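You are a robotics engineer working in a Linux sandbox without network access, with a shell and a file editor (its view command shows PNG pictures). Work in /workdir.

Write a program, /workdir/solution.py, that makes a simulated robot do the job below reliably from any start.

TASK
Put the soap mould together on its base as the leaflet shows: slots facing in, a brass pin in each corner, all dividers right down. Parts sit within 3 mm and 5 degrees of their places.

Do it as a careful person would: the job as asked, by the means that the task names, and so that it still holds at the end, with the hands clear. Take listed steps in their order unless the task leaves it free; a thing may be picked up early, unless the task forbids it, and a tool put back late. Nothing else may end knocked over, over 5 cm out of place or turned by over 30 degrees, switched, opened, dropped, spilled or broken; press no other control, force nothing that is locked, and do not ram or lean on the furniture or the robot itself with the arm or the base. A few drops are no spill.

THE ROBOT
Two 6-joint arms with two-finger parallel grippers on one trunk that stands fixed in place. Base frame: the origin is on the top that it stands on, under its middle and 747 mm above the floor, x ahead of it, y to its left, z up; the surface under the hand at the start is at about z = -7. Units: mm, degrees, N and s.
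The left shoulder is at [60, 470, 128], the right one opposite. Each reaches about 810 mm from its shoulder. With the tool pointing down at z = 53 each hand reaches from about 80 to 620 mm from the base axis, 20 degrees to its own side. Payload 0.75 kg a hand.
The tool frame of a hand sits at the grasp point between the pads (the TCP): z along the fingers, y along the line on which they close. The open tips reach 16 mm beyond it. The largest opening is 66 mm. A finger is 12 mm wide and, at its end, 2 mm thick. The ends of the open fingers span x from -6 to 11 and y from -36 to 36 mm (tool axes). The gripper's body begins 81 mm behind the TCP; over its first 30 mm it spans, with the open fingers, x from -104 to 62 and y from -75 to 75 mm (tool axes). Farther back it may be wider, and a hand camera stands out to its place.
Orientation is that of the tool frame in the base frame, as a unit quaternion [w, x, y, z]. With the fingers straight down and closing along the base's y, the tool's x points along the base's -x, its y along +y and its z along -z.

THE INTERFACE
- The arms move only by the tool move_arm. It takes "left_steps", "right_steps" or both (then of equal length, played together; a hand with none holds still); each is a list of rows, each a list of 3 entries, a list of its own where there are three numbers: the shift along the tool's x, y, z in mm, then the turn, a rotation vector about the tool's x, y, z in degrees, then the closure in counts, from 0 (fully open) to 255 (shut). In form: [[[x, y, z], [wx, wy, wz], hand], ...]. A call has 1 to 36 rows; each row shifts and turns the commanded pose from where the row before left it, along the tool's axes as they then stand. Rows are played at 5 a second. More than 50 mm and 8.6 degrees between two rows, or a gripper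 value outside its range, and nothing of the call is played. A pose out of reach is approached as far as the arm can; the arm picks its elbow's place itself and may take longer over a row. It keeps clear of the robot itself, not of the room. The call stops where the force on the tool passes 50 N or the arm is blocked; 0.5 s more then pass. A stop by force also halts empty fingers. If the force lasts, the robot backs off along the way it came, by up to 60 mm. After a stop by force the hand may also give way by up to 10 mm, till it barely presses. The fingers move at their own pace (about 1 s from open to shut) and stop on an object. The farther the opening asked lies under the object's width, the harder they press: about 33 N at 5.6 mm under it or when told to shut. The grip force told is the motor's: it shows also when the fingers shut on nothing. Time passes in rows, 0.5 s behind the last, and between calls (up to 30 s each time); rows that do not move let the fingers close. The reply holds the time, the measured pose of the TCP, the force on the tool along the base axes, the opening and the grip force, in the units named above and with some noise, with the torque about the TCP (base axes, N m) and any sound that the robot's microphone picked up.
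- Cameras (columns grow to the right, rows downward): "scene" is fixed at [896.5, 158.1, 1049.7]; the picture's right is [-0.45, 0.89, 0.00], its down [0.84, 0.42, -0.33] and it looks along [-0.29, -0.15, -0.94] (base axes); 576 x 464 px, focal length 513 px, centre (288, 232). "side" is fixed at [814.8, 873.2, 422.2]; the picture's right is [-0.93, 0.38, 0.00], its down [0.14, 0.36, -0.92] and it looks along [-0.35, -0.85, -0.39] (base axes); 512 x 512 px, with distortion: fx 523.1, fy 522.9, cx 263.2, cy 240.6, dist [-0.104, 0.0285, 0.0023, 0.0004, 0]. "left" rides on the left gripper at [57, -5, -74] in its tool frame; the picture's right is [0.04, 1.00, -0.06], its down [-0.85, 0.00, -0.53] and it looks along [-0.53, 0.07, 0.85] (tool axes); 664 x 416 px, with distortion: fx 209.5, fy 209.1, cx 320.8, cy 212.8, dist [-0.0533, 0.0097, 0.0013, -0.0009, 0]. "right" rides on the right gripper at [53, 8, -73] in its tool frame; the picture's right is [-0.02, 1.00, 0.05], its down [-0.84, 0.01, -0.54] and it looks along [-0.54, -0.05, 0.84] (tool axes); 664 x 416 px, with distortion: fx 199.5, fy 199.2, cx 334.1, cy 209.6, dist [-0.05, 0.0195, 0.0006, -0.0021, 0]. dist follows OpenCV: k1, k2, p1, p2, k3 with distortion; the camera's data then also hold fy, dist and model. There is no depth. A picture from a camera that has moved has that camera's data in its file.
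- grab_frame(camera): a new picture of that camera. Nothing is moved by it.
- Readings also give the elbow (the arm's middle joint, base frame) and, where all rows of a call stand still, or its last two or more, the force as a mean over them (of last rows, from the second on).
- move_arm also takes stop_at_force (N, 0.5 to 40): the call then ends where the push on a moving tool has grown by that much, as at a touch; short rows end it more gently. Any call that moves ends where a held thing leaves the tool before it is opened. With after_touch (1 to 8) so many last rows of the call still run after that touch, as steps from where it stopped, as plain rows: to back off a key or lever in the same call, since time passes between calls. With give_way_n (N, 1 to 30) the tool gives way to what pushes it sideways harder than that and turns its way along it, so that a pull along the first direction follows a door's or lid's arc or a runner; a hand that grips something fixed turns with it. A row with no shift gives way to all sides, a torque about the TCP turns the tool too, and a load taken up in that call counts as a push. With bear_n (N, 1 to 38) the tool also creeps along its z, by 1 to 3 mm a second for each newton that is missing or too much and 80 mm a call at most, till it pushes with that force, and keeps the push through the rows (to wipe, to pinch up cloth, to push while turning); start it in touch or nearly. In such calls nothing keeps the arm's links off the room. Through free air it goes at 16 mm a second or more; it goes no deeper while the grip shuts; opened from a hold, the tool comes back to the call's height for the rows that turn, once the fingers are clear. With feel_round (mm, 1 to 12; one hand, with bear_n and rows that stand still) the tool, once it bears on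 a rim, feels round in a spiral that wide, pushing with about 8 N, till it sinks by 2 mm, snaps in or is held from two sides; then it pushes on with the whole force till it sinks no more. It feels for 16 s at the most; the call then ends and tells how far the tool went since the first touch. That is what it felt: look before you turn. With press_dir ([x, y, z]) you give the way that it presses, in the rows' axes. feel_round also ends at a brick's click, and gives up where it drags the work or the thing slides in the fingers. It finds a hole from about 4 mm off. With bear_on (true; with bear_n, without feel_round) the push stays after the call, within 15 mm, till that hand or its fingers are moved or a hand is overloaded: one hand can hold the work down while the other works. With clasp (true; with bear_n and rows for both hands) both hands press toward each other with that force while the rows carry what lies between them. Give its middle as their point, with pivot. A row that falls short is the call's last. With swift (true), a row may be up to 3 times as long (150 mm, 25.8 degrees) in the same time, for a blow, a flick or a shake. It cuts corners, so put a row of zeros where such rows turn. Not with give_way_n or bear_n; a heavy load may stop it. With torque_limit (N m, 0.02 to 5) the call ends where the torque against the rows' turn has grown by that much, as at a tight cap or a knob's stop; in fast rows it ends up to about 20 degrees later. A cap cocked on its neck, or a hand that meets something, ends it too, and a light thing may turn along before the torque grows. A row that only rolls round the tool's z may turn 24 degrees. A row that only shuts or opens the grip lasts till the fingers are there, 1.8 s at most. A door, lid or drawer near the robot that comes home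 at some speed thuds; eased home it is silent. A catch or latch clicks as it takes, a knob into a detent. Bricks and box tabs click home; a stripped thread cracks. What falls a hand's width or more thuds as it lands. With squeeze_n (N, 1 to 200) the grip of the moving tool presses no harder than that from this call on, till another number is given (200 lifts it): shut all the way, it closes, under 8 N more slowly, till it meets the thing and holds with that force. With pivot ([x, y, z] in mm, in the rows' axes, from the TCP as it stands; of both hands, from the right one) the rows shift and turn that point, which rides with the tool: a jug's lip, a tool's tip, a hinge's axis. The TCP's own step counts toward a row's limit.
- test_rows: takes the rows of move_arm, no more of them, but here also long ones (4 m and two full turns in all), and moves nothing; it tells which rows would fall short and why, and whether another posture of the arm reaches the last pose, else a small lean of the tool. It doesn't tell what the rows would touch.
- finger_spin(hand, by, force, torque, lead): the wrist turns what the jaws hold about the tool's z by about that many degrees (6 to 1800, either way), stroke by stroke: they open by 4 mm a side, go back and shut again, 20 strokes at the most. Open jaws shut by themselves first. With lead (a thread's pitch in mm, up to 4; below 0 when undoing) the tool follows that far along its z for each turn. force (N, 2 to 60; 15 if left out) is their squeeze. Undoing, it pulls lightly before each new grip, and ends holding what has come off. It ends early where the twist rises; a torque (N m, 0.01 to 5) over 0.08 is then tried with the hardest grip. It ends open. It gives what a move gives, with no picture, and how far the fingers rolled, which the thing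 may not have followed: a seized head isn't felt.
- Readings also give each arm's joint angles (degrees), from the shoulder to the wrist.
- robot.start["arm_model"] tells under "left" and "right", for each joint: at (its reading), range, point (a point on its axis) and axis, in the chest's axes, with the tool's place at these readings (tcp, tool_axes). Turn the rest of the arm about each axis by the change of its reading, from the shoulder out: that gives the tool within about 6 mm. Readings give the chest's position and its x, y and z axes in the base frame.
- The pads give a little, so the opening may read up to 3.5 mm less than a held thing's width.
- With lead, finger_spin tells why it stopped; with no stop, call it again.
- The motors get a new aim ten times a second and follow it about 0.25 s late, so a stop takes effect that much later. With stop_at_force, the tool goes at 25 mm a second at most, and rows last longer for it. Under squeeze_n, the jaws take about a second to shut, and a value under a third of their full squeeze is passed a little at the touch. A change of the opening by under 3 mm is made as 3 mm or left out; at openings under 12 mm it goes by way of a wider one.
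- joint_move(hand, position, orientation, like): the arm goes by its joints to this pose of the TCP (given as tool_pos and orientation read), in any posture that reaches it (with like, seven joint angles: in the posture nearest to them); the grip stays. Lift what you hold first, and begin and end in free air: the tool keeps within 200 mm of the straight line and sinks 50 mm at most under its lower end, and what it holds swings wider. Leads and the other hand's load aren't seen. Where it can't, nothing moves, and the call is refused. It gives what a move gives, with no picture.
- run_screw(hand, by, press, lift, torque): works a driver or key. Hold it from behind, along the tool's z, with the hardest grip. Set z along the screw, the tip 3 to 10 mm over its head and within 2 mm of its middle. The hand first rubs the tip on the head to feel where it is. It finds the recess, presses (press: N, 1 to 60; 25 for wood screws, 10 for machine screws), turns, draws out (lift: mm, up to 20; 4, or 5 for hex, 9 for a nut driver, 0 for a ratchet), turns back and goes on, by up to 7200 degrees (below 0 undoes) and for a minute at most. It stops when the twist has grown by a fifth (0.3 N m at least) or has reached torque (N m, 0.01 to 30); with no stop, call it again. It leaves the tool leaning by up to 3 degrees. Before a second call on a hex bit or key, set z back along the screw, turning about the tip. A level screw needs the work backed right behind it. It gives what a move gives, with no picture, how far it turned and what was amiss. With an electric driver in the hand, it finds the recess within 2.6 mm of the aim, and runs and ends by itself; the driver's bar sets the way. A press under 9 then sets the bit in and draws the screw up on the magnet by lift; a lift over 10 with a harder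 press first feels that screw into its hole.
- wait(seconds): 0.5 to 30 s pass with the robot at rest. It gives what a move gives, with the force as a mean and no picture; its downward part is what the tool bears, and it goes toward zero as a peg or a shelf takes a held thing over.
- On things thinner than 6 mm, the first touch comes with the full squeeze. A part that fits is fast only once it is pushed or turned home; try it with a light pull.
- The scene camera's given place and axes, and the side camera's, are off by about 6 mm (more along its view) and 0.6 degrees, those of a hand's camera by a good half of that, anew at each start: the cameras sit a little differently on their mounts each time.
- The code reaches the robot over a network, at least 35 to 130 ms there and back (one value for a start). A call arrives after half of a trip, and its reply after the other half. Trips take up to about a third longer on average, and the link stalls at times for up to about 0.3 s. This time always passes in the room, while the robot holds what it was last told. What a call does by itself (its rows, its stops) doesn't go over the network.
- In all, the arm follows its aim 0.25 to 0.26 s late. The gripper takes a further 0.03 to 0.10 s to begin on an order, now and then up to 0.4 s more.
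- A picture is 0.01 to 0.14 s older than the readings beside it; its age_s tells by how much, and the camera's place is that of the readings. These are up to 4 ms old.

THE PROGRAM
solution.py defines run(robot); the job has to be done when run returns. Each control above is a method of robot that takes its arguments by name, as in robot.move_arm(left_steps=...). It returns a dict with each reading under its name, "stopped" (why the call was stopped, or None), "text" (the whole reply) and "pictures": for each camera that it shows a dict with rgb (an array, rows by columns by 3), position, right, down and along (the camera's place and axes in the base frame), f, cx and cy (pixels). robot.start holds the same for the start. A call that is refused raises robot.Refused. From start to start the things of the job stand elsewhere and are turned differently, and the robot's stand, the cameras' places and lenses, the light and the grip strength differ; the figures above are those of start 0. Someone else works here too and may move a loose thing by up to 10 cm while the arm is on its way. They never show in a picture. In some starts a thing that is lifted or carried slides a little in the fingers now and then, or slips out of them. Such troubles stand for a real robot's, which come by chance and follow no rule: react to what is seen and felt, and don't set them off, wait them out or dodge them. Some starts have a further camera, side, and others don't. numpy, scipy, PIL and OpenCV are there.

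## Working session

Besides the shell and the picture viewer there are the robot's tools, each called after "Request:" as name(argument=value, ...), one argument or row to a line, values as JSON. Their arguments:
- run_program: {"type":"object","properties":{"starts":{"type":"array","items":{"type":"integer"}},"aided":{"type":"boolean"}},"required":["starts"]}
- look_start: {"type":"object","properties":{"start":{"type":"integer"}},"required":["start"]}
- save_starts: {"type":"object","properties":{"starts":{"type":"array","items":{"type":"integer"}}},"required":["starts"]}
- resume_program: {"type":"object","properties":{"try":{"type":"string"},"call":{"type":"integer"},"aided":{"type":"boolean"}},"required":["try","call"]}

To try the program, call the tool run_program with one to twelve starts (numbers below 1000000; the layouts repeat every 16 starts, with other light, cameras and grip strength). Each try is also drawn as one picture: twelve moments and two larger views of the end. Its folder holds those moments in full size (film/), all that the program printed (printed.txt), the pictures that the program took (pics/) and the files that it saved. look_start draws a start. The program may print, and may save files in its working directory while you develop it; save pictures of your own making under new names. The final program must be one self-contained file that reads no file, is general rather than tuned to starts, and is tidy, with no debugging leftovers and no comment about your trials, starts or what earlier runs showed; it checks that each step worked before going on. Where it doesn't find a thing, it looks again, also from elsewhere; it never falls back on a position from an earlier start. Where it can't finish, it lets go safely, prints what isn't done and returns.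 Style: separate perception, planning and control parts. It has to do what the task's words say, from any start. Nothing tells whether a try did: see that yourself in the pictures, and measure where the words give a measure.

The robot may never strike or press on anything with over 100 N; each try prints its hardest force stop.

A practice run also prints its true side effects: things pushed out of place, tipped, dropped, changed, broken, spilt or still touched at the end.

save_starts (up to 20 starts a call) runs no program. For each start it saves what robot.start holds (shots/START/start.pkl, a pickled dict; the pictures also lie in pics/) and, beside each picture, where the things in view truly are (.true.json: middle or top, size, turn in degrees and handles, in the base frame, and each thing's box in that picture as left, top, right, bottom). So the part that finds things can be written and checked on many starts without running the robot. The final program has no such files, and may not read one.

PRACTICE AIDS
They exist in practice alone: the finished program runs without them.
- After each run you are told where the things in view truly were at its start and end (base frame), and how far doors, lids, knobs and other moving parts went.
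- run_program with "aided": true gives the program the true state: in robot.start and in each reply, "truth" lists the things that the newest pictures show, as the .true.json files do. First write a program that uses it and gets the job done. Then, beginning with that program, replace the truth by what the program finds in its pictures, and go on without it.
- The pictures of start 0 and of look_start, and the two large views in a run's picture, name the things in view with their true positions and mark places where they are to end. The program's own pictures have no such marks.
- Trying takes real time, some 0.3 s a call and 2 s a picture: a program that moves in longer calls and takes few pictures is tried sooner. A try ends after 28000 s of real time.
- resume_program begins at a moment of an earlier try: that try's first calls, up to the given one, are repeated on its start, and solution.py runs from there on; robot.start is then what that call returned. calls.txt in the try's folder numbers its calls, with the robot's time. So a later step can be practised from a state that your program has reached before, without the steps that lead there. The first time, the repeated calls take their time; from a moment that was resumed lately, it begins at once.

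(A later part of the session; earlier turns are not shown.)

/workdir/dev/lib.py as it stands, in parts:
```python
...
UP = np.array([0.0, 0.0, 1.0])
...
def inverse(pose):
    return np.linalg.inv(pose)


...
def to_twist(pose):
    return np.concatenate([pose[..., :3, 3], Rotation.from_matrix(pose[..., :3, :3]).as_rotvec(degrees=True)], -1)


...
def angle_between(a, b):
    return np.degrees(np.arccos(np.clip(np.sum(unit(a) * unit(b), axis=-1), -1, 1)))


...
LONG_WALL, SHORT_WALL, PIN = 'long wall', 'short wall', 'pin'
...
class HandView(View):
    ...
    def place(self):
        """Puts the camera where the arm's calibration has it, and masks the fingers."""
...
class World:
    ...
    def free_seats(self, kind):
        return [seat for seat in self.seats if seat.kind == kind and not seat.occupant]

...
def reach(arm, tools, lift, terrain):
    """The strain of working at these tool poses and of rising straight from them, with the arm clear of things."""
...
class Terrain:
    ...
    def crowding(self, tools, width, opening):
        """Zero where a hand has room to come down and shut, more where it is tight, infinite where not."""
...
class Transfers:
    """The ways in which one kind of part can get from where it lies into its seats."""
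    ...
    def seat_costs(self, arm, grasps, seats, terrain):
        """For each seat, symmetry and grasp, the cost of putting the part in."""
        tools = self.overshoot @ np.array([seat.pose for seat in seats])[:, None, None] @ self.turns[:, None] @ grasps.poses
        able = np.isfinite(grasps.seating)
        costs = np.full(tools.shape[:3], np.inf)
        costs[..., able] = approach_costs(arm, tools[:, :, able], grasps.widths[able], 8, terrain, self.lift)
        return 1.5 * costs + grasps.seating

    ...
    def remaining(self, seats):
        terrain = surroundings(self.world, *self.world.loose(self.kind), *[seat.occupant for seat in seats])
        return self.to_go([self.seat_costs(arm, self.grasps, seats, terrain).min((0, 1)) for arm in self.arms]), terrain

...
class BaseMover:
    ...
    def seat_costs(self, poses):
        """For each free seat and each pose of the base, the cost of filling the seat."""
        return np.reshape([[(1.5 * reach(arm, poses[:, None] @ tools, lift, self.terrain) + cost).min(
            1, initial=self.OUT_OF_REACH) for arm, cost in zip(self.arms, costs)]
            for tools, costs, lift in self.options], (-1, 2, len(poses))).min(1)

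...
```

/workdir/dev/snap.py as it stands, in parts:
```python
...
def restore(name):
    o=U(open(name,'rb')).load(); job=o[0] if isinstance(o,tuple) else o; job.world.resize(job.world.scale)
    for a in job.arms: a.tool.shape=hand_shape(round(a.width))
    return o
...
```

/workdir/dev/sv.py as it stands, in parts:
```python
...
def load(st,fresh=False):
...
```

```bash
cd /workdir && cat src/g_planning2.py
```

```text
# ======================================================================================================
# Planning: which hand takes which part how, and where it changes hands
# ======================================================================================================

HANDOVER_COST, DETOUR_COST = 1.6, 2.5
BACK_OFF = 60.0
SLACK = dict.fromkeys(SLABS, 14.0) | {PIN: 8.0}


def pinch(x, z, lean, flip, shallow=0.0):
    """The tool's pose in a part's frame, with the pads on its two faces at x and z."""
    return shift(x, 0, z) @ turn('y', lean) @ turn('z', flip) @ POINTING_DOWN @ move(-PAD - shallow * UP)


def symmetries(kind):
    return turn('z', np.arange(0, 360, 10) if kind == PIN else [0, 180] if kind in DIVIDERS else [0])


def opening_for(width, slack):
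    return np.minimum(width + slack, FULL_OPENING)


def backed_off(grasps, distance=BACK_OFF):
    """Grasp poses drawn back from the part, along the fingers and somewhat more across the part."""
    return move(-distance * unit(grasps[..., :3, 2] * (0.5, 1, 1))) @ grasps


@dataclass
class Grasps:
    """Ways to hold a part: tool poses in its frame, widths, costs, and extra costs for seating it so."""

    poses: np.ndarray
    widths: np.ndarray
    costs: np.ndarray
    seating: np.ndarray

    def __getitem__(self, index):
        return Grasps(self.poses[index], self.widths[index], self.costs[index], self.seating[index])

    def clash(self, other):
        """For each pair of grasps, the cost of two hands having them at once."""
        mine, theirs = (apply(g.poses, HAND_BALLS[:, :3]).astype(np.float32) for g in (self, other))
        room = np.array([gap((hand, HAND_BALLS[:, 3]), (theirs, HAND_BALLS[:, 3])) for hand in mine])
        return np.where(room < 14, np.inf, np.clip(1 - room / 40, 0, 1))


def grasp_families(kind, scale):
    """Groups of grasps: poses, the width, the cost and the cost of seating."""
    def sweep(low, high, step=10):
        leans = np.arange(low, high + 1, step)
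        return combinations(np.unique(np.r_[leans, -leans]), (0, 180))

    if kind == PIN:
        lean, flip = sweep(0, 120)
        blind = (lean * np.where(flip, -1, 1) > 10) & (np.abs(lean) < 55)
        for shallow in (0, 3):
            yield (pinch(0, HEAD_MIDDLE * scale, lean, flip, shallow), 2 * HEAD_RADIUS * scale, 0.2 * shallow,
                   (lean / 70) ** 2 + 0.4 * blind)
            for z in (14, 28, 42):
                yield pinch(0, z * scale, *sweep(60, 165, 15), shallow + 0.5), 5.6 * scale, 0.2 + 0.1 * shallow, np.inf
        return
    _, half, top = np.multiply(SLABS[kind], scale)
    spots = {LONG_WALL: [(0, 31, 0), (45, 31, 0.6)], SHORT_WALL: [(13, 31, 0), (42, 31, 0.5)],
             LONG_DIVIDER: [(0, 29, 0), (45, 29, 0.4), (88, 29, 1.3)],
             CROSS_DIVIDER: [(0, 48, 0), (38, 31, 0.6)]}[kind]
    lean, flip = sweep(0, 60)
    for x, z, cost in sorted({(k * x * scale, z * scale, cost) for x, z, cost in spots for k in (1, -1)}):
        yield pinch(x, z, lean, flip), 2 * half, cost, (lean / 70) ** 2
        for roll in (90, -90):
            edgewise = pinch(x, 0, *sweep(0, 30, 30), shallow=max(0, 7 - half))
            yield shift(z=top / 2) @ turn('x', roll) @ edgewise, top, 1 + cost, np.inf


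def all_grasps(kind, world):
    """The grasps in which the hand touches the part with its pads alone."""
    rows = [(poses, *(np.broadcast_to(value, len(poses)) for value in rest))
            for poses, *rest in grasp_families(kind, world.scale)]
    grasps = Grasps(*(np.concatenate(column) for column in zip(*rows)))
    room = np.array([[world.shapes[kind].distance(apply(pose, points)).min() for points in hand_points(round(w + 5))]
                     for pose, w in zip(grasps.poses, grasps.widths)])
    return grasps[(room > (1, 8)).all(1)]


def approach_costs(arm, tools, widths, slack, terrain, lift):
    """The cost of coming straight down to each of these tool poses, with the fingers so much wider."""
    costs = reach(arm, tools, lift, terrain) + np.where(tools[..., 2, 2] < -0.25, 0, np.inf)
    for width in np.unique(widths):
        chosen = np.isfinite(costs) & (widths == width)
        crowding = partial(terrain.crowding, width=width, opening=opening_for(width, slack))
        costs[chosen] += in_batches(crowding, tools[chosen], 200)
    return costs


class Transfers:
    """The ways in which one kind of part can get from where it lies into its seats."""

    def __init__(self, kind, world, arms):
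        self.kind, self.world, self.arms = kind, world, arms
        self.grasps, self.turns = all_grasps(kind, world), symmetries(kind)
        self.lift, self.overshoot = ENTRY[kind] * world.scale + 14, shift(z=-6 * (kind in DIVIDERS))
        x, z, yaw, pitch, roll = combinations((390, 450), (170, 220), np.arange(0, 360, 20),
                                              (-70, -35, 0, 35, 70), (-90, -45, 0, 45, 90))
        self.meetings = (shift(x, 0, world.table + z) @ turn('z', yaw) @ turn('y', pitch) @ turn('x', roll)
                         @ move(-world.shapes[kind].centre))
        self.meeting_costs = z / 1000 + (kind != PIN) * ((pitch / 100) ** 2 + (roll / 150) ** 2)
        self.skyline = Terrain(world.table + 95, world.of_kind(LEAFLET))
        self.offers = [self.offer_costs(arm, self.grasps) for arm in arms]
        chances = np.exp(-10 * self.offers[0]).T @ np.exp(-10 * self.offers[1])
        with np.errstate(divide='ignore'):
            passing = HANDOVER_COST + self.grasps.clash(self.grasps) - np.minimum(np.log(chances) / 10, 0)
        self.passing = [passing, passing.T]

    def offer_costs(self, arm, grasps):
        """For each meeting place and grasp, the cost of a hand being there and backing off."""
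        def at(meetings):
            near, far = (arm.linkage.joints(meetings[:, None] @ g) for g in (grasps.poses, backed_off(grasps.poses)))
            costs = strain(near) + strain(far) + np.where(np.abs(near - far).max(-1) < 30, 0, np.inf)
            easy = np.isfinite(costs)
            centres, radii = balls(arm, near[easy])
            costs[easy] += np.where(self.skyline.headroom(centres - np.outer(radii, UP), 45) > 10, 0, np.inf)
            return costs

        return in_batches(at, self.meetings, 100) + self.meeting_costs[:, None] / 2

    def pick_costs(self, arm, part, terrain):
        """For each of the part's symmetries and each grasp, the cost of picking it up."""
        tools = part.pose @ self.turns[:, None] @ self.grasps.poses
        slant = angle_between(tools[..., :3, 2], -UP)
        askew = np.abs(90 - angle_between(tools[..., :3, 1], UP))
        costs = approach_costs(arm, tools, self.grasps.widths, SLACK[self.kind], terrain, 35)
        return costs + self.grasps.costs + (slant / 80) ** 2 + (askew / 35) ** 2

    def seat_costs(self, arm, grasps, seats, terrain):
        """For each seat, symmetry and grasp, the cost of putting the part in."""
        tools = self.overshoot @ np.array([seat.pose for seat in seats])[:, None, None] @ self.turns[:, None] @ grasps.poses
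        able = np.isfinite(grasps.seating)
        costs = np.full(tools.shape[:3], np.inf)
        costs[..., able] = approach_costs(arm, tools[:, :, able], grasps.widths[able], 8, terrain, self.lift)
        return 1.5 * costs + grasps.seating

    def to_go(self, final):
        """For each hand and grasp, the least cost up to the end, by way of up to three handovers."""
        costs = final
        for _ in range(3):
            costs = [np.minimum(final[k], (self.passing[k] + self.grasps.costs + costs[1 - k]).min(1)) for k in (0, 1)]
        return costs

    def to_hold(self, part, terrain):
        """For each hand and grasp, the least cost of coming to hold a part so."""
        picked = costs = [self.pick_costs(arm, part, terrain).min(0) for arm in self.arms]
        for _ in range(2):
            costs = [np.minimum(picked[k], (self.passing[k] + costs[1 - k]).min(1) + self.grasps.costs) for k in (0, 1)]
        return costs

    def remaining(self, seats):
        terrain = surroundings(self.world, *self.world.loose(self.kind), *[seat.occupant for seat in seats])
        return self.to_go([self.seat_costs(arm, self.grasps, seats, terrain).min((0, 1)) for arm in self.arms]), terrain

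    def laying_costs(self):
        """For each grasp, the cost of leaving the part on the table."""
        if self.kind != PIN:
            return np.minimum(self.grasps.seating, 3)
        slant = np.abs(angle_between(self.grasps.poses[:, :3, 2], UP) - 90)
        return np.where(slant < 45, (slant / 45) ** 2, np.inf)

    def best_pick(self, parts, seats, obstacles=None):
        """The cheapest way to pick up one of these parts for one of these seats, or for putting it down again."""
        onward = self.remaining(seats)[0] if seats else [self.laying_costs()] * 2
        options = []
        for part in parts:
            terrain = Terrain(self.world.table, [body for body in obstacles or self.world.bodies if body is not part])
            for arm, rest in zip(self.arms, onward):
                costs = self.pick_costs(arm, part, terrain) + rest
                for failed in part.failed_picks:
                    tools = part.pose @ self.turns[:, None] @ self.grasps.poses
                    costs += 1.5 * np.exp(-length((tools - failed)[..., :3, :] / (0.5, 0.5, 0.5, 10)).sum(-1) / 2)
                k, g = np.unravel_index(costs.argmin(), costs.shape)
                options.append(Pick(costs[k, g], arm, part, self.turns[k], self.grasps[g]))
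        return min(options, key=lambda option: option.cost)

    def next_move(self, arm, seats):
        """What to do with the part in a hand: seat it, or pass it to the other hand."""
        other = 1 - self.arms.index(arm)
        held = replace(arm.grasp, poses=inverse(arm.load.local))[None]
        onward, terrain = self.remaining(seats)
        direct = self.seat_costs(arm, held, seats, terrain)[..., 0]
        passing = (self.offer_costs(arm, held) + self.offers[other] + held.clash(self.grasps)
                   + HANDOVER_COST + self.grasps.costs + onward[other])
        for index in np.argsort(passing, axis=None)[:60]:
            m, g = np.unravel_index(index, passing.shape)
            if passing[m, g] >= direct.min():
                break
            taker, grasp = self.arms[other], self.grasps[g]
            giving = arm.linkage.joints(self.meetings[m] @ held.poses[0])
            taking = taker.linkage.joints(self.meetings[m] @ grasp.poses)
            waiting = self.meetings[m] @ backed_off(grasp.poses)
            if (gap(balls(arm, giving), balls(taker, taking)) > 13
                    and route(taker, waiting, terrain, loaded_balls(arm, giving))[1] > 15):
                return Handover(arm, taker, self.meetings[m], grasp)
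        s, k = np.unravel_index(direct.argmin(), direct.shape)
        return Seating(arm, seats[s], self.turns[k]) if np.isfinite(direct[s, k]) else None


Pick = namedtuple('Pick', 'cost arm part turn grasp')
Handover = namedtuple('Handover', 'giver taker meeting grasp')
Seating = namedtuple('Seating', 'arm seat turn')


def next_pick(world, transfers, kind):
    """The pick that does most for a kind of part: of one for its seat or a better place, or of what is in its way."""
    parts, seats = world.loose(kind), world.free_seats(kind)
    plan = transfers[kind].best_pick(parts, seats)
    if plan.cost < DETOUR_COST:
        return plan
    options = [(plan.cost, plan)]
    for part in [part for part in parts if part.moves < 2]:
        plan = transfers[kind].best_pick([part], [])
        options.append((plan.cost + DETOUR_COST + HANDOVER_COST + 3 * (kind != PIN), plan))
    slabs = [slab for slab in world.loose(*SLABS) if slab.kind != kind and slab.moves < 2]
    unhindered = transfers[kind].best_pick(parts, seats, [body for body in world.bodies if body not in slabs])
    for slab in slabs:
        distance = slab.shape.distance(apply(inverse(slab.pose), [unhindered.part.centre]))[0]
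        if distance < 130:
            plan = transfers[slab.kind].best_pick([slab], [])
            options.append((unhindered.cost + DETOUR_COST + plan.cost / 10 + distance / 30, plan))
    return min(options, key=lambda option: option[0])[1]


def walled_in(world, base_pose):
    """The obstacles that will be there once the walls stand on the base in this pose."""
    return world.of_kind(WALL_BOARD, PIN_BOARD, LEAFLET) + [Node(BASE, base_pose, world.base.shape)] + [
        Node(seat.kind, base_pose @ seat.local, world.shapes[seat.kind]) for seat in world.seats if seat.kind in WALLS]


def early_pick(world, transfer, base_pose):
    """The pick of a pin that the walls would put out of reach, if there is one."""
    for pin in [pin for pin in world.loose(PIN) if not pin.moves and not leaning(pin, 1)]:
        now, later = (transfer.best_pick([pin], [], bodies) for bodies in (world.bodies, walled_in(world, base_pose)))
        if now.cost + DETOUR_COST < later.cost:
            return now
    return None


def pushing_place(seat, arms):
    """An arm, the seat and the tool's pose on the part, for pressing it down near its higher end; or None."""
    part, world = seat.occupant, seat.world
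    half, _, top = SLABS.get(seat.kind, (0, 0, PIN_TOP))
    higher = np.sign(part.pose[2, 0]) * min(half, 45)
    lean, bearing, roll = combinations((0, 12, 24, 36, 48), np.arange(0, 360, 20), (90, 270))
    touches = (shift(higher * world.scale, 0, top * world.scale) @ turn('z', bearing) @ turn('y', lean)
               @ turn('z', roll - bearing) @ POINTING_DOWN @ shift(-PAD[0], 0, -FINGERTIP))
    terrain = surroundings(world, part)
    costs = [approach_costs(arm, part.pose @ touches, 0 * lean, 0, terrain, 35) + lean / 30 for arm in arms]
    a, k = np.unravel_index(np.argmin(costs), np.shape(costs))
    return (arms[a], seat, touches[k]) if np.isfinite(costs[a][k]) else None


def resting_poses(kind, scale):
    """How a part can be left on a level face at the origin, the best way first."""
    if kind == PIN:
        return [shift(-PIN_TOP / 2 * scale, 0, 2.4 * scale) @ turn('y', 83) @ turn('z', np.arange(0, 360, 30))]
    upright, flat = postures(kind, scale)
    return [upright.poses, flat.poses[0] @ turn('z', [0, 180])]


def free_spot(arm, world, transfer):
    """A clear place on the table, between the things and the robot, for leaving the held part on; or None."""
    part, shoulders = arm.load, [each.linkage.shoulder for each in transfer.arms]
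    obstacles = [body for body in world.of_kind(*SEATS) if body is not part] + walled_in(world, world.base.pose)
    terrain = Terrain(world.table, obstacles)
    x, y, yaw = combinations(np.arange(220, 700, 20), np.arange(-650, 650, 20), np.arange(0, 360, 30))
    spots = shift(x, y, world.table) @ turn('z', yaw)
    feet = apply(spots, np.outer(np.linspace(-0.5, 0.5, 9), (np.max(part.shape.high - part.shape.low), 0, 0)) + UP)
    known = np.vstack([apply(body.pose, body.shape.corners) for body in world.stands] + shoulders)
    planes = ConvexHull(known[:, :2]).equations
    outside = (feet[..., :2] @ planes[:, :2].T + planes[:, 2]).max((1, 2))
    from_robot = np.min([length(feet - foot * (1, 1, 0)).min(1) for foot in shoulders + [np.zeros(3)]], 0)
    costs = outside.clip(0) / 60 + sum(0.4 * (terrain.headroom(feet, margin) < 0) for margin in (45, 60))
    for pin in world.loose(PIN):
        costs += np.clip(2 - length(feet - pin.centre).min(1) / 60, 0, 2)
    clear = (outside < 70) & (from_robot > 170) & (terrain.headroom(feet, 32) > 0)
    for rests in resting_poses(part.kind, world.scale):
        poses = (spots[clear, None] @ rests).reshape(-1, 4, 4)
        tools, widths = poses @ inverse(part.local), np.full(len(poses), arm.grasp.widths)
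        total = np.repeat(costs[clear], len(rests)) + approach_costs(arm, tools, widths, 14, terrain, 50)
        total += np.abs(tools[:, 2, 1]) + 2 * (terrain.headroom(apply(tools, HAND_BALLS[7:, :3]), 60) < 0)
        if np.isfinite(total).any():
            good = distinct(np.repeat(spots[clear], len(rests), 0), total.min() + 1 - total, 8, 30)
            choices = [Body(part.kind, pose, part.shape) for pose in poses[good]]
            return transfer.best_pick(choices, world.free_seats(part.kind), obstacles).part.pose
    return None


# ======================================================================================================
# Planning: drawing the base into reach
# ======================================================================================================


class BaseMover:
    """Finds the pose, close to the base's own, in which the seats are easiest to reach, and drags toward it."""

    MOST_TURN, GYRATION, OUT_OF_REACH = 22.0, 120.0, 25.0

    def __init__(self, world, arms, transfers, home):
        self.world, self.arms, self.home = world, arms, home
        self.terrain = surroundings(world, *world.mould, *[arm.load for arm in arms])
        edges = world.base.shape.edge_points[0]
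        self.footprint = edges[edges[:, 2] < -25][::3]
        self.options, built = [], world.mould
        for transfer in transfers:
            seats = world.free_seats(transfer.kind)
            self.options += [self.seat_options(transfer, seat, holding, Terrain(world.table, built))
                             for holding in [self.holding_costs(transfer)] for seat in seats]
            built += [Node(seat.kind, seat.pose, world.shapes[seat.kind]) for seat in seats]
        for self.most_shift in (40.0, 75.0, 120.0):
            self.target = self.best_pose()
            if self.seat_costs(self.target[None]).max(initial=0) < self.OUT_OF_REACH:
                break

    def holding_costs(self, transfer):
        parts = self.world.loose(transfer.kind)
        costs = [transfer.to_hold(part, surroundings(self.world, *parts)) for part in parts]
        return np.min(costs + [np.full((2, len(transfer.grasps.poses)), 6)], 0)

    @staticmethod
    def seat_options(transfer, seat, holding, terrain):
        """The tool poses, in the base's frame, that fill a seat, their costs for each arm, and the lift."""
        able = np.isfinite(transfer.grasps.seating)
        grasps, turns = transfer.grasps[able], transfer.turns[::3 if seat.kind == PIN else 1]
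        tools = seat.local @ turns[:, None] @ grasps.poses
        crowding = terrain.crowding(transfer.overshoot @ seat.world.base.pose @ tools, grasps.widths[0], grasps.widths[0] + 8)
        costs = 1.5 * crowding + grasps.seating + holding[:, None, able]
        return tools[np.isfinite(crowding)], costs[:, np.isfinite(crowding)], transfer.lift

    def seat_costs(self, poses):
        """For each free seat and each pose of the base, the cost of filling the seat."""
        return np.reshape([[(1.5 * reach(arm, poses[:, None] @ tools, lift, self.terrain) + cost).min(
            1, initial=self.OUT_OF_REACH) for arm, cost in zip(self.arms, costs)]
            for tools, costs, lift in self.options], (-1, 2, len(poses))).min(1)

    def costs(self, poses):
        return in_batches(lambda batch: self.seat_costs(batch).sum(0), poses, 40)

    def distance(self, poses, pose):
        turned = np.radians(wrap(heading(poses) - heading(pose)))
        return np.hypot(length((poses - pose)[..., :2, 3]), self.GYRATION * turned)

    def excess(self, poses):
        """How much of the allowed shift or turn is used up."""
        return np.maximum(length((poses - self.home)[..., :2, 3]) / self.most_shift,
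                          np.abs(wrap(heading(poses) - heading(self.home))) / self.MOST_TURN)

    def clear(self, poses, margin):
        return in_batches(lambda batch: self.terrain.headroom(apply(batch, self.footprint), margin) > 0, poses, 200)

    def best_pose(self):
        steps = np.linspace(-0.97, 0.97, 9)
        x, y, yaw = combinations(steps * self.most_shift, steps * self.most_shift, steps * self.MOST_TURN)
        poses = shift(x, y) @ self.home @ turn('z', yaw)
        poses = poses[(self.excess(poses) <= 1) & (x <= 10) & (self.clear(poses, 8) | (self.excess(poses) < 0.01))]
        nearness = np.exp(-(self.distance(poses[:, None], poses) / 11) ** 2)
        return poses[(nearness @ self.costs(poses) / nearness.sum(1) + self.distance(poses, self.home) / 60).argmin()]

    def good_enough(self):
        now, best = self.costs(np.array([self.world.base.pose, self.target]))
        return self.excess(self.world.base.pose) < 1.13 and now < best + 2.5

    def drags(self, grasps, pulls):
        """The poses that the base runs through when a point of it is pulled along a straight line."""
        poses = [np.broadcast_to(self.world.base.pose, grasps.shape)]
        for _ in range(5):
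            lever = np.cross(UP, (poses[-1] @ grasps - poses[-1])[:, :3, 3])
            swing = np.sum(lever * pulls / 5, 1) / (self.GYRATION ** 2 + length(lever) ** 2)
            poses.append(move(pulls / 5 - lever * swing[:, None]) @ poses[-1] @ turn('z', np.degrees(swing)))
        return np.stack(poses[1:], 1)

    def next_drag(self):
        """The arm, its grasp on the rim and the base's poses for the drag that comes closest to the target."""
        base, scale = self.world.base.pose, self.world.scale
        side, along, lean, flip = combinations(range(4), np.linspace(-1, 1, 9), (-35, -20, 0, 20, 35), (0, 180))
        grasps = (turn('z', 90 * side) @ shift(0, np.where(side % 2, 135.5, 88.5) * scale)
                  @ pinch(along * np.where(side % 2, 66, 115) * scale, 7 + np.abs(lean) / 25, lean, flip))
        best, least = None, self.distance(base, self.target) - 2
        terrain = surroundings(self.world, self.world.base, *[arm.load for arm in self.arms])
        for arm in [arm for arm in self.arms if not arm.load]:
            costs = 8 * approach_costs(arm, base @ grasps, np.full(len(grasps), 11), 11, terrain, 30)
            g, x, y = combinations(np.flatnonzero(np.isfinite(costs)), *[np.arange(-15, 16, 7.5)] * 2)
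            paths = self.drags(grasps[g], (self.target @ grasps[g] - base @ grasps[g])[:, :3, 3] * (1, 1, 0)
                               + np.c_[x, y, 0 * x])
            ends = paths[:, -1]
            costs = (costs[g] + np.abs(lean[g]) / 12 + 8 * reach(arm, ends @ grasps[g], 30, self.terrain)
                     + self.distance(ends, self.target) + 60 * np.maximum(self.excess(ends) - 1, 0)
                     + 3 * np.sum(~self.clear(paths, 2), 1))
            if costs.min(initial=np.inf) < least:
                least, best = costs.min(), (arm, grasps[g[costs.argmin()]], paths[costs.argmin()])
        return best
```

```bash
cd /workdir && awk '$1>=736' runs/023_start22/log.txt | grep -E ' (FETCH|INSERT|HAND_OVER|PUT_DOWN|TAKE_STOCK|MAKE_READY|DRAG|PICK (left|right))' | awk '/HAND_OVER/{n++; l=$0; next}{if(n){print n" handovers; last: "l;n=0};print}' | cut -c1-170 | head -40; awk '$1>=419 && $1<=490' runs/023_start22/log.txt | grep -v ' \. aim' | cut -c1-150; cat dev/snap.py
```

```text
55 handovers; last: 1542  2743  HAND_OVER right left [390.0 -35.9 161.1]/0/90 g(pad[0.0 0.0 64.9] z[0.9 0.0 -0.5] x[0.5 -0.0 0.9] w18.4)
1557  2768  INSERT left seat(pin 121,-74)
1601  2833 FETCH pin
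1601  2833   PICK left pin@[220.7 248.1 -2.1] g(pad[0.0 0.0 64.9] z[-0.9 0.0 -0.3] x[0.3 -0.0 -0.9] w18.4)
1613  2851  INSERT left seat(pin -121,-74)
1646  2908 FETCH long divider
1646  2908   PICK right long divider@[453.1 -367.0 25.2] g(pad[0.0 0.0 29.4] z[-0.2 0.0 -1.0] x[1.0 -0.0 -0.2] w4.0)
1660  2932  INSERT right seat(long divider 0,0)
1704  2988 FETCH cross divider
1704  2988   PICK left cross divider@[476.9 247.5 33.7] g(pad[38.5 0.0 31.4] z[-0.3 0.0 -0.9] x[0.9 -0.0 -0.3] w4.0)
1716  3011  INSERT left seat(cross divider 68,0)
1759  3077 FETCH cross divider
1759  3077   PICK left cross divider@[503.5 246.0 33.7] g(pad[38.5 0.0 31.4] z[-0.3 0.0 -0.9] x[0.9 -0.0 -0.3] w4.0)
1774  3100  INSERT left seat(cross divider 23,0)
1806  3152 FETCH cross divider
1806  3152   PICK left cross divider@[418.6 260.4 34.5] g(pad[-38.5 0.0 31.4] z[0.5 0.0 -0.9] x[-0.9 0.0 -0.5] w4.0)
1822  3176  INSERT left seat(cross divider -68,0)
1865  3232 FETCH cross divider
1865  3232   PICK left cross divider@[566.1 230.1 33.8] g(pad[-38.5 0.0 31.4] z[0.5 0.0 -0.9] x[-0.9 0.0 -0.5] w4.0)
1882  3259 TAKE_STOCK
1890  3286 FETCH cross divider
1890  3286   PICK left cross divider@[567.3 232.4 34.5] g(pad[38.5 0.0 31.4] z[-0.5 0.0 -0.9] x[0.9 -0.0 -0.5] w4.0)
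1902  3306  INSERT left seat(cross divider -23,0)
 419   772 FETCH pin
 419   772  PICK cost 1.7
 419   772   PICK left pin@[626.2 352.7 -4.1] g(pad[0.0 0.0 64.9] z[0.9 0.0 -0.5] x[0.5 -0.0 0.9] w18.4)
 421   779    o077 ev 0.86 0.75 d [-0.5 -0.5 -0.2 -0.1 -0.1 0.3] r 1
 423   780    o078 ev 0.86 0.65 d [0.2 0.3 0.0 -0.0 0.1 0.4] r 1
 426   785    TAKE pin@[626.0 352.4 -4.3] g(pad[0.0 0.0 64.9] z[0.9 0.0 -0.5] x[0.5 -0.0 0.9] w18.4)
 427   786      width 16.70 inhand [1.1 0.0 0.2 -0.0 0.3 0.0]
 429   789    o079 ev 0.80 0.83 d [-0.9 0.3 0.3 0.1 -1.8 0.1] r 1
 429   789 DELIVER left
 429   789  HAND_OVER left right [390.0 -35.9 161.1]/0/90 g(pad[-0.2 0.0 13.7] z[0.5 0.0 0.9] x[-0.9 -0.0 0.5] w5.7)
 433   800   o080 ev 0.79 0.85 d [-0.2 0.1 0.8 -0.3 0.2 -0.2] r 1 1
 436   802   o081 ev 0.90 0.91 d [-0.3 0.1 0.8 0.4 2.6 0.4] r 1 1
 440   807   TAKE pin@[392.3 -1.5 159.4] g(pad[-0.2 0.0 13.7] z[0.5 0.0 0.9] x[-0.9 -0.0 0.5] w5.7)
 441   809     width 4.80 inhand [1.3 0.0 0.7 -0.0 0.3 0.0]
 445   819   o082 ev 0.94 0.93 d [-0.2 0.1 0.8 0.4 0.6 -0.1] r 1
 445   819 DELIVER right
 445   819  HAND_OVER right left [390.0 -35.9 161.1]/0/90 g(pad[0.0 0.0 64.9] z[0.9 0.0 -0.5] x[0.5 -0.0 0.9] w18.4)
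 449   828   o083 ev 0.85 0.91 d [-0.6 -0.2 1.1 -0.2 0.4 0.2] r 1 1
 452   830   o084 ev 0.87 0.91 d [-0.4 0.1 1.0 0.1 0.1 0.0] r 1 1
 453   832   TAKE pin@[391.6 0.2 160.9] g(pad[0.0 0.0 64.9] z[0.9 0.0 -0.5] x[0.5 -0.0 0.9] w18.4)
 454   834     width 16.70 inhand [1.7 0.0 -0.6 -0.0 -0.0 0.0]
 458   842   o085 ev 0.64 0.74 d [-0.8 -0.2 0.5 -0.1 -1.3 -0.1] r 1
 458   842 DELIVER left
 458   842  HAND_OVER left right [390.0 -35.9 161.1]/0/90 g(pad[-0.2 0.0 13.7] z[0.5 0.0 0.9] x[-0.9 -0.0 0.5] w5.7)
 462   852   o086 ev 0.73 0.79 d [-0.3 0.3 0.6 -0.1 0.3 -0.2] r 1 1
 467   856   o087 ev 0.75 0.83 d [0.0 0.1 -0.3 0.2 0.5 0.3] r 1 1
 471   862   TAKE pin@[389.9 -0.9 160.9] g(pad[-0.2 0.0 13.7] z[0.5 0.0 0.9] x[-0.9 -0.0 0.5] w5.7)
 472   863     width 4.80 inhand [-1.4 0.0 -0.6 0.0 -0.0 0.0]
 476   874   o088 ev 0.88 0.92 d [-0.3 0.0 0.8 0.1 -0.8 -0.0] r 1
 476   874 DELIVER right
 476   874  HAND_OVER right left [390.0 -35.9 161.1]/0/90 g(pad[0.0 0.0 64.9] z[0.9 0.0 -0.5] x[0.5 -0.0 0.9] w18.4)
 480   883   o089 ev 0.81 0.91 d [-1.0 -0.1 0.8 0.0 0.9 0.1] r 1 1
 483   885   o090 ev 0.90 0.92 d [-0.4 -0.0 0.5 -0.1 0.3 0.1] r 1 1
 485   888   TAKE pin@[391.0 -0.5 158.7] g(pad[0.0 0.0 64.9] z[0.9 0.0 -0.5] x[0.5 -0.0 0.9] w18.4)
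 486   890     width 16.70 inhand [-0.3 0.0 -1.0 -0.0 -0.3 -0.0]
 490   898   o091 ev 0.69 0.77 d [-0.3 -0.0 0.9 0.0 -2.2 0.0] r 1
 490   898 DELIVER left
 490   898  HAND_OVER left right [402.3 -33.8 161.1]/-160/90 g(pad[-0.1 0.0 13.7] z[0.3 0.0 1.0] x[1.0 0.0 -0.3] w5.7)
# load snapshots offline: from snap import *; job,arms,anchors,subject,a,k,calls=restore(path)
import sys,pickle,glob,json,os; sys.path.insert(0,'/workdir/dev')
import lib; from lib import *
np.set_printoptions(precision=1,suppress=True,linewidth=250,floatmode='fixed')
sys._classes=vars(lib)
class U(pickle.Unpickler):
    def persistent_load(s,i): return None
def restore(name):
    o=U(open(name,'rb')).load(); job=o[0] if isinstance(o,tuple) else o; job.world.resize(job.world.scale)
    for a in job.arms: a.tool.shape=hand_shape(round(a.width))
    return o
_idx={}
def picture(run,call,cam=None):
    """the picture that call number `call` (1-based) took"""
    if run not in _idx:
        grabs=[int(l.split()[0]) for l in open(run+'/calls.txt') if 'grab_frame' in l]
        fs=sorted([f for f in glob.glob(run+'/pics/*.png') if not os.path.basename(f).startswith('000_')],key=lambda f:int(os.path.basename(f).split('_')[0]))
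        _idx[run]=dict(zip(grabs[len(grabs)-len(fs):],fs))
    f=_idx[run][call]; d=json.load(open(f[:-4]+'.json')); d['rgb']=cv2.imread(f)[...,::-1].copy(); assert cam is None or cam in f,(f,cam); return d
def replay(run,n):
    job,arms,anchors,subject,a,k,calls=o=restore(f'{run}/s{n:03d}.pkl'); q=iter(range(calls+1,calls+9))
    job.eyes.picture=lambda cam:picture(run,next(q),cam)
    return o
def draw(o,sc=2):
    v=o.view; im=cv2.resize(v.rgb[...,::-1].astype(np.uint8),None,fx=sc,fy=sc,interpolation=cv2.INTER_CUBIC)
    if len(o):
        sp=o.support(); px,_=o.update()
        for p,s in zip(px,sp): cv2.circle(im,tuple(((p+.5)*sc*16-8).astype(int).tolist()),16,(0,255,0) if s>.5 else (255,0,255),-1,cv2.LINE_AA,4)
    return im
def around(im,c,r,sc): 
    im=cv2.copyMakeBorder(im,r*sc,r*sc,r*sc,r*sc,0); x,y=np.clip((np.asarray(c)*sc).astype(int),0,np.array(im.shape[1::-1])-2*r*sc); return im[y:y+2*r*sc,x:x+2*r*sc].copy()
def sheet(ims,cols,out='/workdir/v/a.png'):
    ims=list(ims)
    while len(ims)%cols: ims.append(ims[0]*0)
    cv2.imwrite(out,np.vstack([np.hstack(ims[i:i+cols]) for i in range(0,len(ims),cols)]))
def looks(pattern,runs='016'):
    """(run, n) of the looks that follow log lines matching the pattern"""
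    import re
    for run in sorted(glob.glob(f'/workdir/runs/{runs}_start*')):
        on=False
        for l in open(run+'/log.txt'):
            m=re.search(r' o(\d\d\d) ev',l)
            if m and on: yield run,int(m[1])
            elif not m and '. aim' not in l: on=bool(re.search(pattern,l))
def pic(f): d=json.load(open(f[:-4]+'.json')); d['rgb']=cv2.imread(f)[...,::-1].copy(); return d
def jobs(run): return sorted(glob.glob(f'{run}/job*.pkl'),key=lambda p:int(p.split('job')[-1][:-4]))
def scenes(run): return sorted([f for f in glob.glob(run+'/pics/*scene.png') if '/000_' not in f],key=lambda f:int(os.path.basename(f).split('_')[0]))
```

```bash
cd /workdir && cat src/g_planning.py | sed -n 1,125p
```

```text
# ======================================================================================================
# Planning: reach, obstacles, routes and viewpoints
# ======================================================================================================

ARM_RADIUS = 35
JOINT_RANGE = np.array([(-150, 150), (-90, 64), (33, 165), (-165, 165), (13, 120), (-168, 168)])


def strain(joints):
    """Zero for an easy posture, rising toward the joints' limits and infinite beyond them."""
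    room = np.minimum(joints - JOINT_RANGE[:, 0], JOINT_RANGE[:, 1] - joints)
    return np.where((room < 0).any(-1), np.inf, (np.clip(1 - room / 12, 0, 1) ** 2).sum(-1))


def reach(arm, tools, lift, terrain):
    """The strain of working at these tool poses and of rising straight from them, with the arm clear of things."""
    low, high = arm.linkage.joints(tools), arm.linkage.joints(shift(z=lift) @ tools)
    costs = np.where(np.abs(high - low).max(-1) < 50, (strain(low) + strain(high)) / 2, np.inf)
    room = terrain.headroom(underside(arm, low[np.isfinite(costs)]), ARM_RADIUS)
    costs[np.isfinite(costs)] += np.where(room < 0, np.inf, np.clip(1 - room / 20, 0, 1))
    return costs


@cache
def hand_points(width):
    """Points on a hand: dense ones on the fingers, sparse ones on the rest."""
    fingers = whole_fingers(width)
    fine, coarse = skin(fingers, 3.0), skin(fingers, 7.0)
    return np.vstack([fine[fine[:, 2] > -14], coarse[coarse[:, 2] <= -14]]), skin(palm_solids(), 16.0)


def underside(arm, joints):
    """Points under the upper arm and the forearm."""
    places = np.stack([f[..., :3, 3] for f in arm.linkage.frames(joints)[1:4]], -2)
    return np.concatenate(np.linspace(places[..., :2, :], places[..., 1:, :], 12)[3:], -2) - ARM_RADIUS * UP


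def slices(corners, count):
    """A solid cut across into so many."""
    return [np.vstack(pair) for pair in itertools.pairwise(np.linspace(*np.split(corners, 2), count + 1))]


class Terrain:
    """How high the obstacles reach over each square millimetre of the table."""

    CORNER, SIZE = np.array([-50, -800]), np.array([950, 1600])
    TRUNK = Node('trunk', np.eye(4), Shape([box((-60, 40), (-200, 200), (0, 900), BLACK)]))

    def __init__(self, table, bodies):
        self.table = table
        self.maps = {0: np.full(self.SIZE[::-1], table, np.float32)}
        solids = [piece for body in (self.TRUNK, *bodies) for corners in body.shape.solids
                  for piece in slices(apply(body.pose, corners), 6 if body.kind == PIN else 1)]
        for corners in sorted(solids, key=lambda c: c[:, 2].max()):
            outline = cv2.convexHull(((corners[:, :2] - self.CORNER) * 16).astype(np.int32))
            cv2.fillConvexPoly(self.maps[0], outline, float(max(corners[:, 2].max(), table)), shift=4)

    def headroom(self, points, margin):
        """The least height of each set of points over the obstacles within a margin of them."""
        if margin not in self.maps:
            disc = cv2.getStructuringElement(cv2.MORPH_ELLIPSE, (2 * margin + 1, 2 * margin + 1))
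            self.maps[margin] = cv2.dilate(self.maps[0], disc)
        cells = np.clip(points[..., :2] - self.CORNER + 0.5, 0, self.SIZE - 1).astype(int)
        return (points[..., 2] - self.maps[margin][cells[..., 1], cells[..., 0]]).min(-1)

    def crowding(self, tools, width, opening):
        """Zero where a hand has room to come down and shut, more where it is tight, infinite where not."""
        fingers, palm = (apply(tools, points) for points in hand_points(round(opening)))
        shut = apply(tools, fingertip_shape(round(width + 2)).corners)
        touching = np.maximum(-self.headroom(fingers, 0), 0)
        blocked = (touching > 3.5) | (self.headroom(shut, 0) < -0.7) | (self.headroom(palm, 7) < 4)
        tight = (touching / 4 + sum(0.4 * (self.headroom(fingers, margin) < -2) for margin in (1, 2, 4))
                 + 0.5 * (self.headroom(palm, 15) < 12))
        return np.where(blocked, np.inf, tight)


def surroundings(world, *ignored):
    return Terrain(world.table, [body for body in world.bodies if body not in ignored])


def swept_points(arm, joints):
    """Points on the arm, its hand and what it holds."""
    points = [p[::3] for p in hand_points(FULL_OPENING)] + [hand_points(0)[0][::9]]
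    if arm.load is not None:
        points.append(apply(arm.load.local, arm.load.shape.edge_points[0][::8]))
    line, sides = underside(arm, joints), ARM_RADIUS * np.array([(0, 0, 0), (1, 0, 0), (-1, 0, 0), (0, 1, 0), (0, -1, 0)])
    return np.concatenate([apply(arm.linkage.tool(joints), np.vstack(points)), *(line + side for side in sides)], -2)


def raised(arm, joints, level):
    """The posture with hand and load above a level, drawn in as far as the arm's length requires."""
    tool = shift(z=max(0, level - swept_points(arm, joints)[:, 2].min())) @ arm.linkage.tool(joints)
    wrist = arm.linkage.wrist(tool)
    excess = max(0, length(wrist[:2]) - np.sqrt(max(595 ** 2 - wrist[2] ** 2, 0)))
    found = arm.linkage.joints(shift(*(-excess * unit(wrist[:2]))) @ tool)
    return np.clip(joints + np.clip(wrap(found - joints), -50, 50), *JOINT_RANGE.T)


def balls(arm, joints):
    """Centres and radii of balls that cover an arm and its hand."""
    frames = arm.linkage.frames(joints)
    forearm = np.moveaxis(np.linspace(frames[2][..., :3, 3], frames[3][..., :3, 3], 7), 0, -2)
    return np.concatenate([apply(frames[5], HAND_BALLS[:, :3]), forearm], -2), np.r_[HAND_BALLS[:, 3], [42] * 7]


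def loaded_balls(arm, joints):
    """Balls that also cover what the hand holds."""
    centres, radii = balls(arm, joints)
    if arm.load is None:
        return centres, radii
    load = apply(arm.linkage.tool(joints) @ arm.load.local, arm.load.shape.edge_points[0][::12])
    return np.concatenate([centres, load], -2), np.r_[radii, [4] * load.shape[-2]]


def gap(first, second):
    """The least distance between two sets of balls."""
    (a, r), (b, s) = first, second
    return (length(a[..., :, None, :] - b[..., None, :, :]) - r[:, None] - s).min((-1, -2))


def route(arm, goal, terrain, other):
    """Postures that lead to a tool pose, over all obstacles and past the other arm's balls; and the room left."""
    start, end = arm.joints, arm.linkage.joints(goal)
    best, most = None, -np.inf
```

```bash
cd /workdir/dev && export OMP_NUM_THREADS=1 OPENBLAS_NUM_THREADS=1 && cat > t_loop.py <<'E'
from snap import *
for n in (429,458,490,323,351):
    job=restore(f'/workdir/runs/023_start22/job{n}.pkl'); w=job.world
    tr=Transfers(PIN,w,job.arms); arm=job.arms[0]; seats=w.free_seats(PIN)
    held=replace(arm.grasp,poses=inverse(arm.load.local))[None]
    onward,terrain=tr.remaining(seats)
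    for name,g in (('held',held),('nominal',arm.grasp[None])):
        tools=np.array([s.pose for s in seats])[:,None,None]@tr.turns[:,None]@g.poses
        r=reach(arm,tools,tr.lift,terrain)[...,0]; c=terrain.crowding(tools,g.widths[0],g.widths[0]+8)[...,0]
        print(n,name,'seat',tr.seat_costs(arm,g,seats,terrain).min((1,2)),'reach',r.min(1),'crowd',c.min(1),'n',np.isfinite(r+c).sum(1))
    print('  dev',to_twist(inverse(arm.grasp.poses)@held.poses[0]),[s.place[:2] for s in seats])
    for a in job.arms:
        sc=tr.seat_costs(a,tr.grasps,seats,terrain).min((0,1)); i=np.argsort(sc)[:8]; print('  ',a.side,sc[i],np.round(angle_between(tr.grasps.poses[i,:3,2],-UP)))
    k=np.abs(tr.grasps.poses-arm.grasp.poses).sum((1,2)).argmin(); print('  onward nominal',onward[0][k])
E
python t_loop.py
```

```text
429 held seat [inf inf] reach [0.8 0.0] crowd [0.0 0.0] n [0 0]
429 nominal seat [inf 1.6] reach [inf 0.0] crowd [0.0 0.0] n [0 1]
  dev [-0.5 -0.3 -0.4 -0.1  1.5 -0.1] [(-121, -74), (121, -74)]
   left [1.5 1.5 1.6 1.6 1.7 1.7 1.8 1.8] [60.0 60.0 60.0 60.0 60.0 60.0 70.0 70.0]
   right [0.0 0.0 0.0 0.0 0.0 0.0 0.0 0.0] [ 0.0  0.0  0.0  0.0 10.0 10.0 10.0 10.0]
  onward nominal 1.599715924287927
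458 held seat [inf inf] reach [0.8 0.0] crowd [0.0 0.0] n [0 0]
458 nominal seat [inf 1.6] reach [inf 0.0] crowd [0.0 0.0] n [0 1]
  dev [-1.1  0.2  0.2  0.1  1.3  0.1] [(-121, -74), (121, -74)]
   left [1.5 1.5 1.6 1.6 1.7 1.7 1.8 1.8] [60.0 60.0 60.0 60.0 60.0 60.0 70.0 70.0]
   right [0.0 0.0 0.0 0.0 0.0 0.0 0.0 0.0] [ 0.0  0.0  0.0  0.0 10.0 10.0 10.0 10.0]
  onward nominal 1.599715924287927
490 held seat [inf inf] reach [0.8 0.0] crowd [0.0 0.0] n [0 0]
490 nominal seat [inf 1.6] reach [inf 0.0] crowd [0.0 0.0] n [0 1]
  dev [ 0.3  0.0  0.2 -0.0  2.5 -0.0] [(-121, -74), (121, -74)]
   left [1.5 1.5 1.6 1.6 1.7 1.7 1.8 1.8] [60.0 60.0 60.0 60.0 60.0 60.0 70.0 70.0]
   right [0.0 0.0 0.0 0.0 0.0 0.0 0.0 0.0] [ 0.0  0.0  0.0  0.0 10.0 10.0 10.0 10.0]
  onward nominal 1.599715924287927
323 held seat [inf inf inf] reach [inf 0.0 inf] crowd [0.0 inf inf] n [0 0 0]
323 nominal seat [inf 0.2 inf] reach [inf 0.0 inf] crowd [0.0 0.0 0.0] n [0 8 0]
  dev [ 1.5 -0.2  1.2 -1.3  1.7  0.3] [(-121, -74), (-121, 74), (121, -74)]
   left [0.2 0.2 0.2 0.2 0.3 0.3 0.3 0.3] [30.0 30.0 30.0 30.0 40.0 40.0 40.0 40.0]
   right [0.0 0.0 0.0 0.0 0.0 0.0 0.0 0.0] [ 0.0  0.0  0.0  0.0 10.0 10.0 10.0 10.0]
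  onward nominal 0.18367346938775508
351 held seat [inf inf inf] reach [inf 0.0 inf] crowd [inf inf inf] n [0 0 0]
351 nominal seat [inf 0.2 inf] reach [inf 0.0 inf] crowd [0.0 0.0 0.0] n [0 8 0]
  dev [-0.2 -0.2  2.1 -0.3  0.3  0.0] [(-121, -74), (-121, 74), (121, -74)]
   left [0.2 0.2 0.2 0.2 0.3 0.3 0.3 0.3] [30.0 30.0 30.0 30.0 40.0 40.0 40.0 40.0]
   right [0.0 0.0 0.0 0.0 0.0 0.0 0.0 0.0] [ 0.0  0.0  0.0  0.0 10.0 10.0 10.0 10.0]
  onward nominal 0.18367346938775508
```

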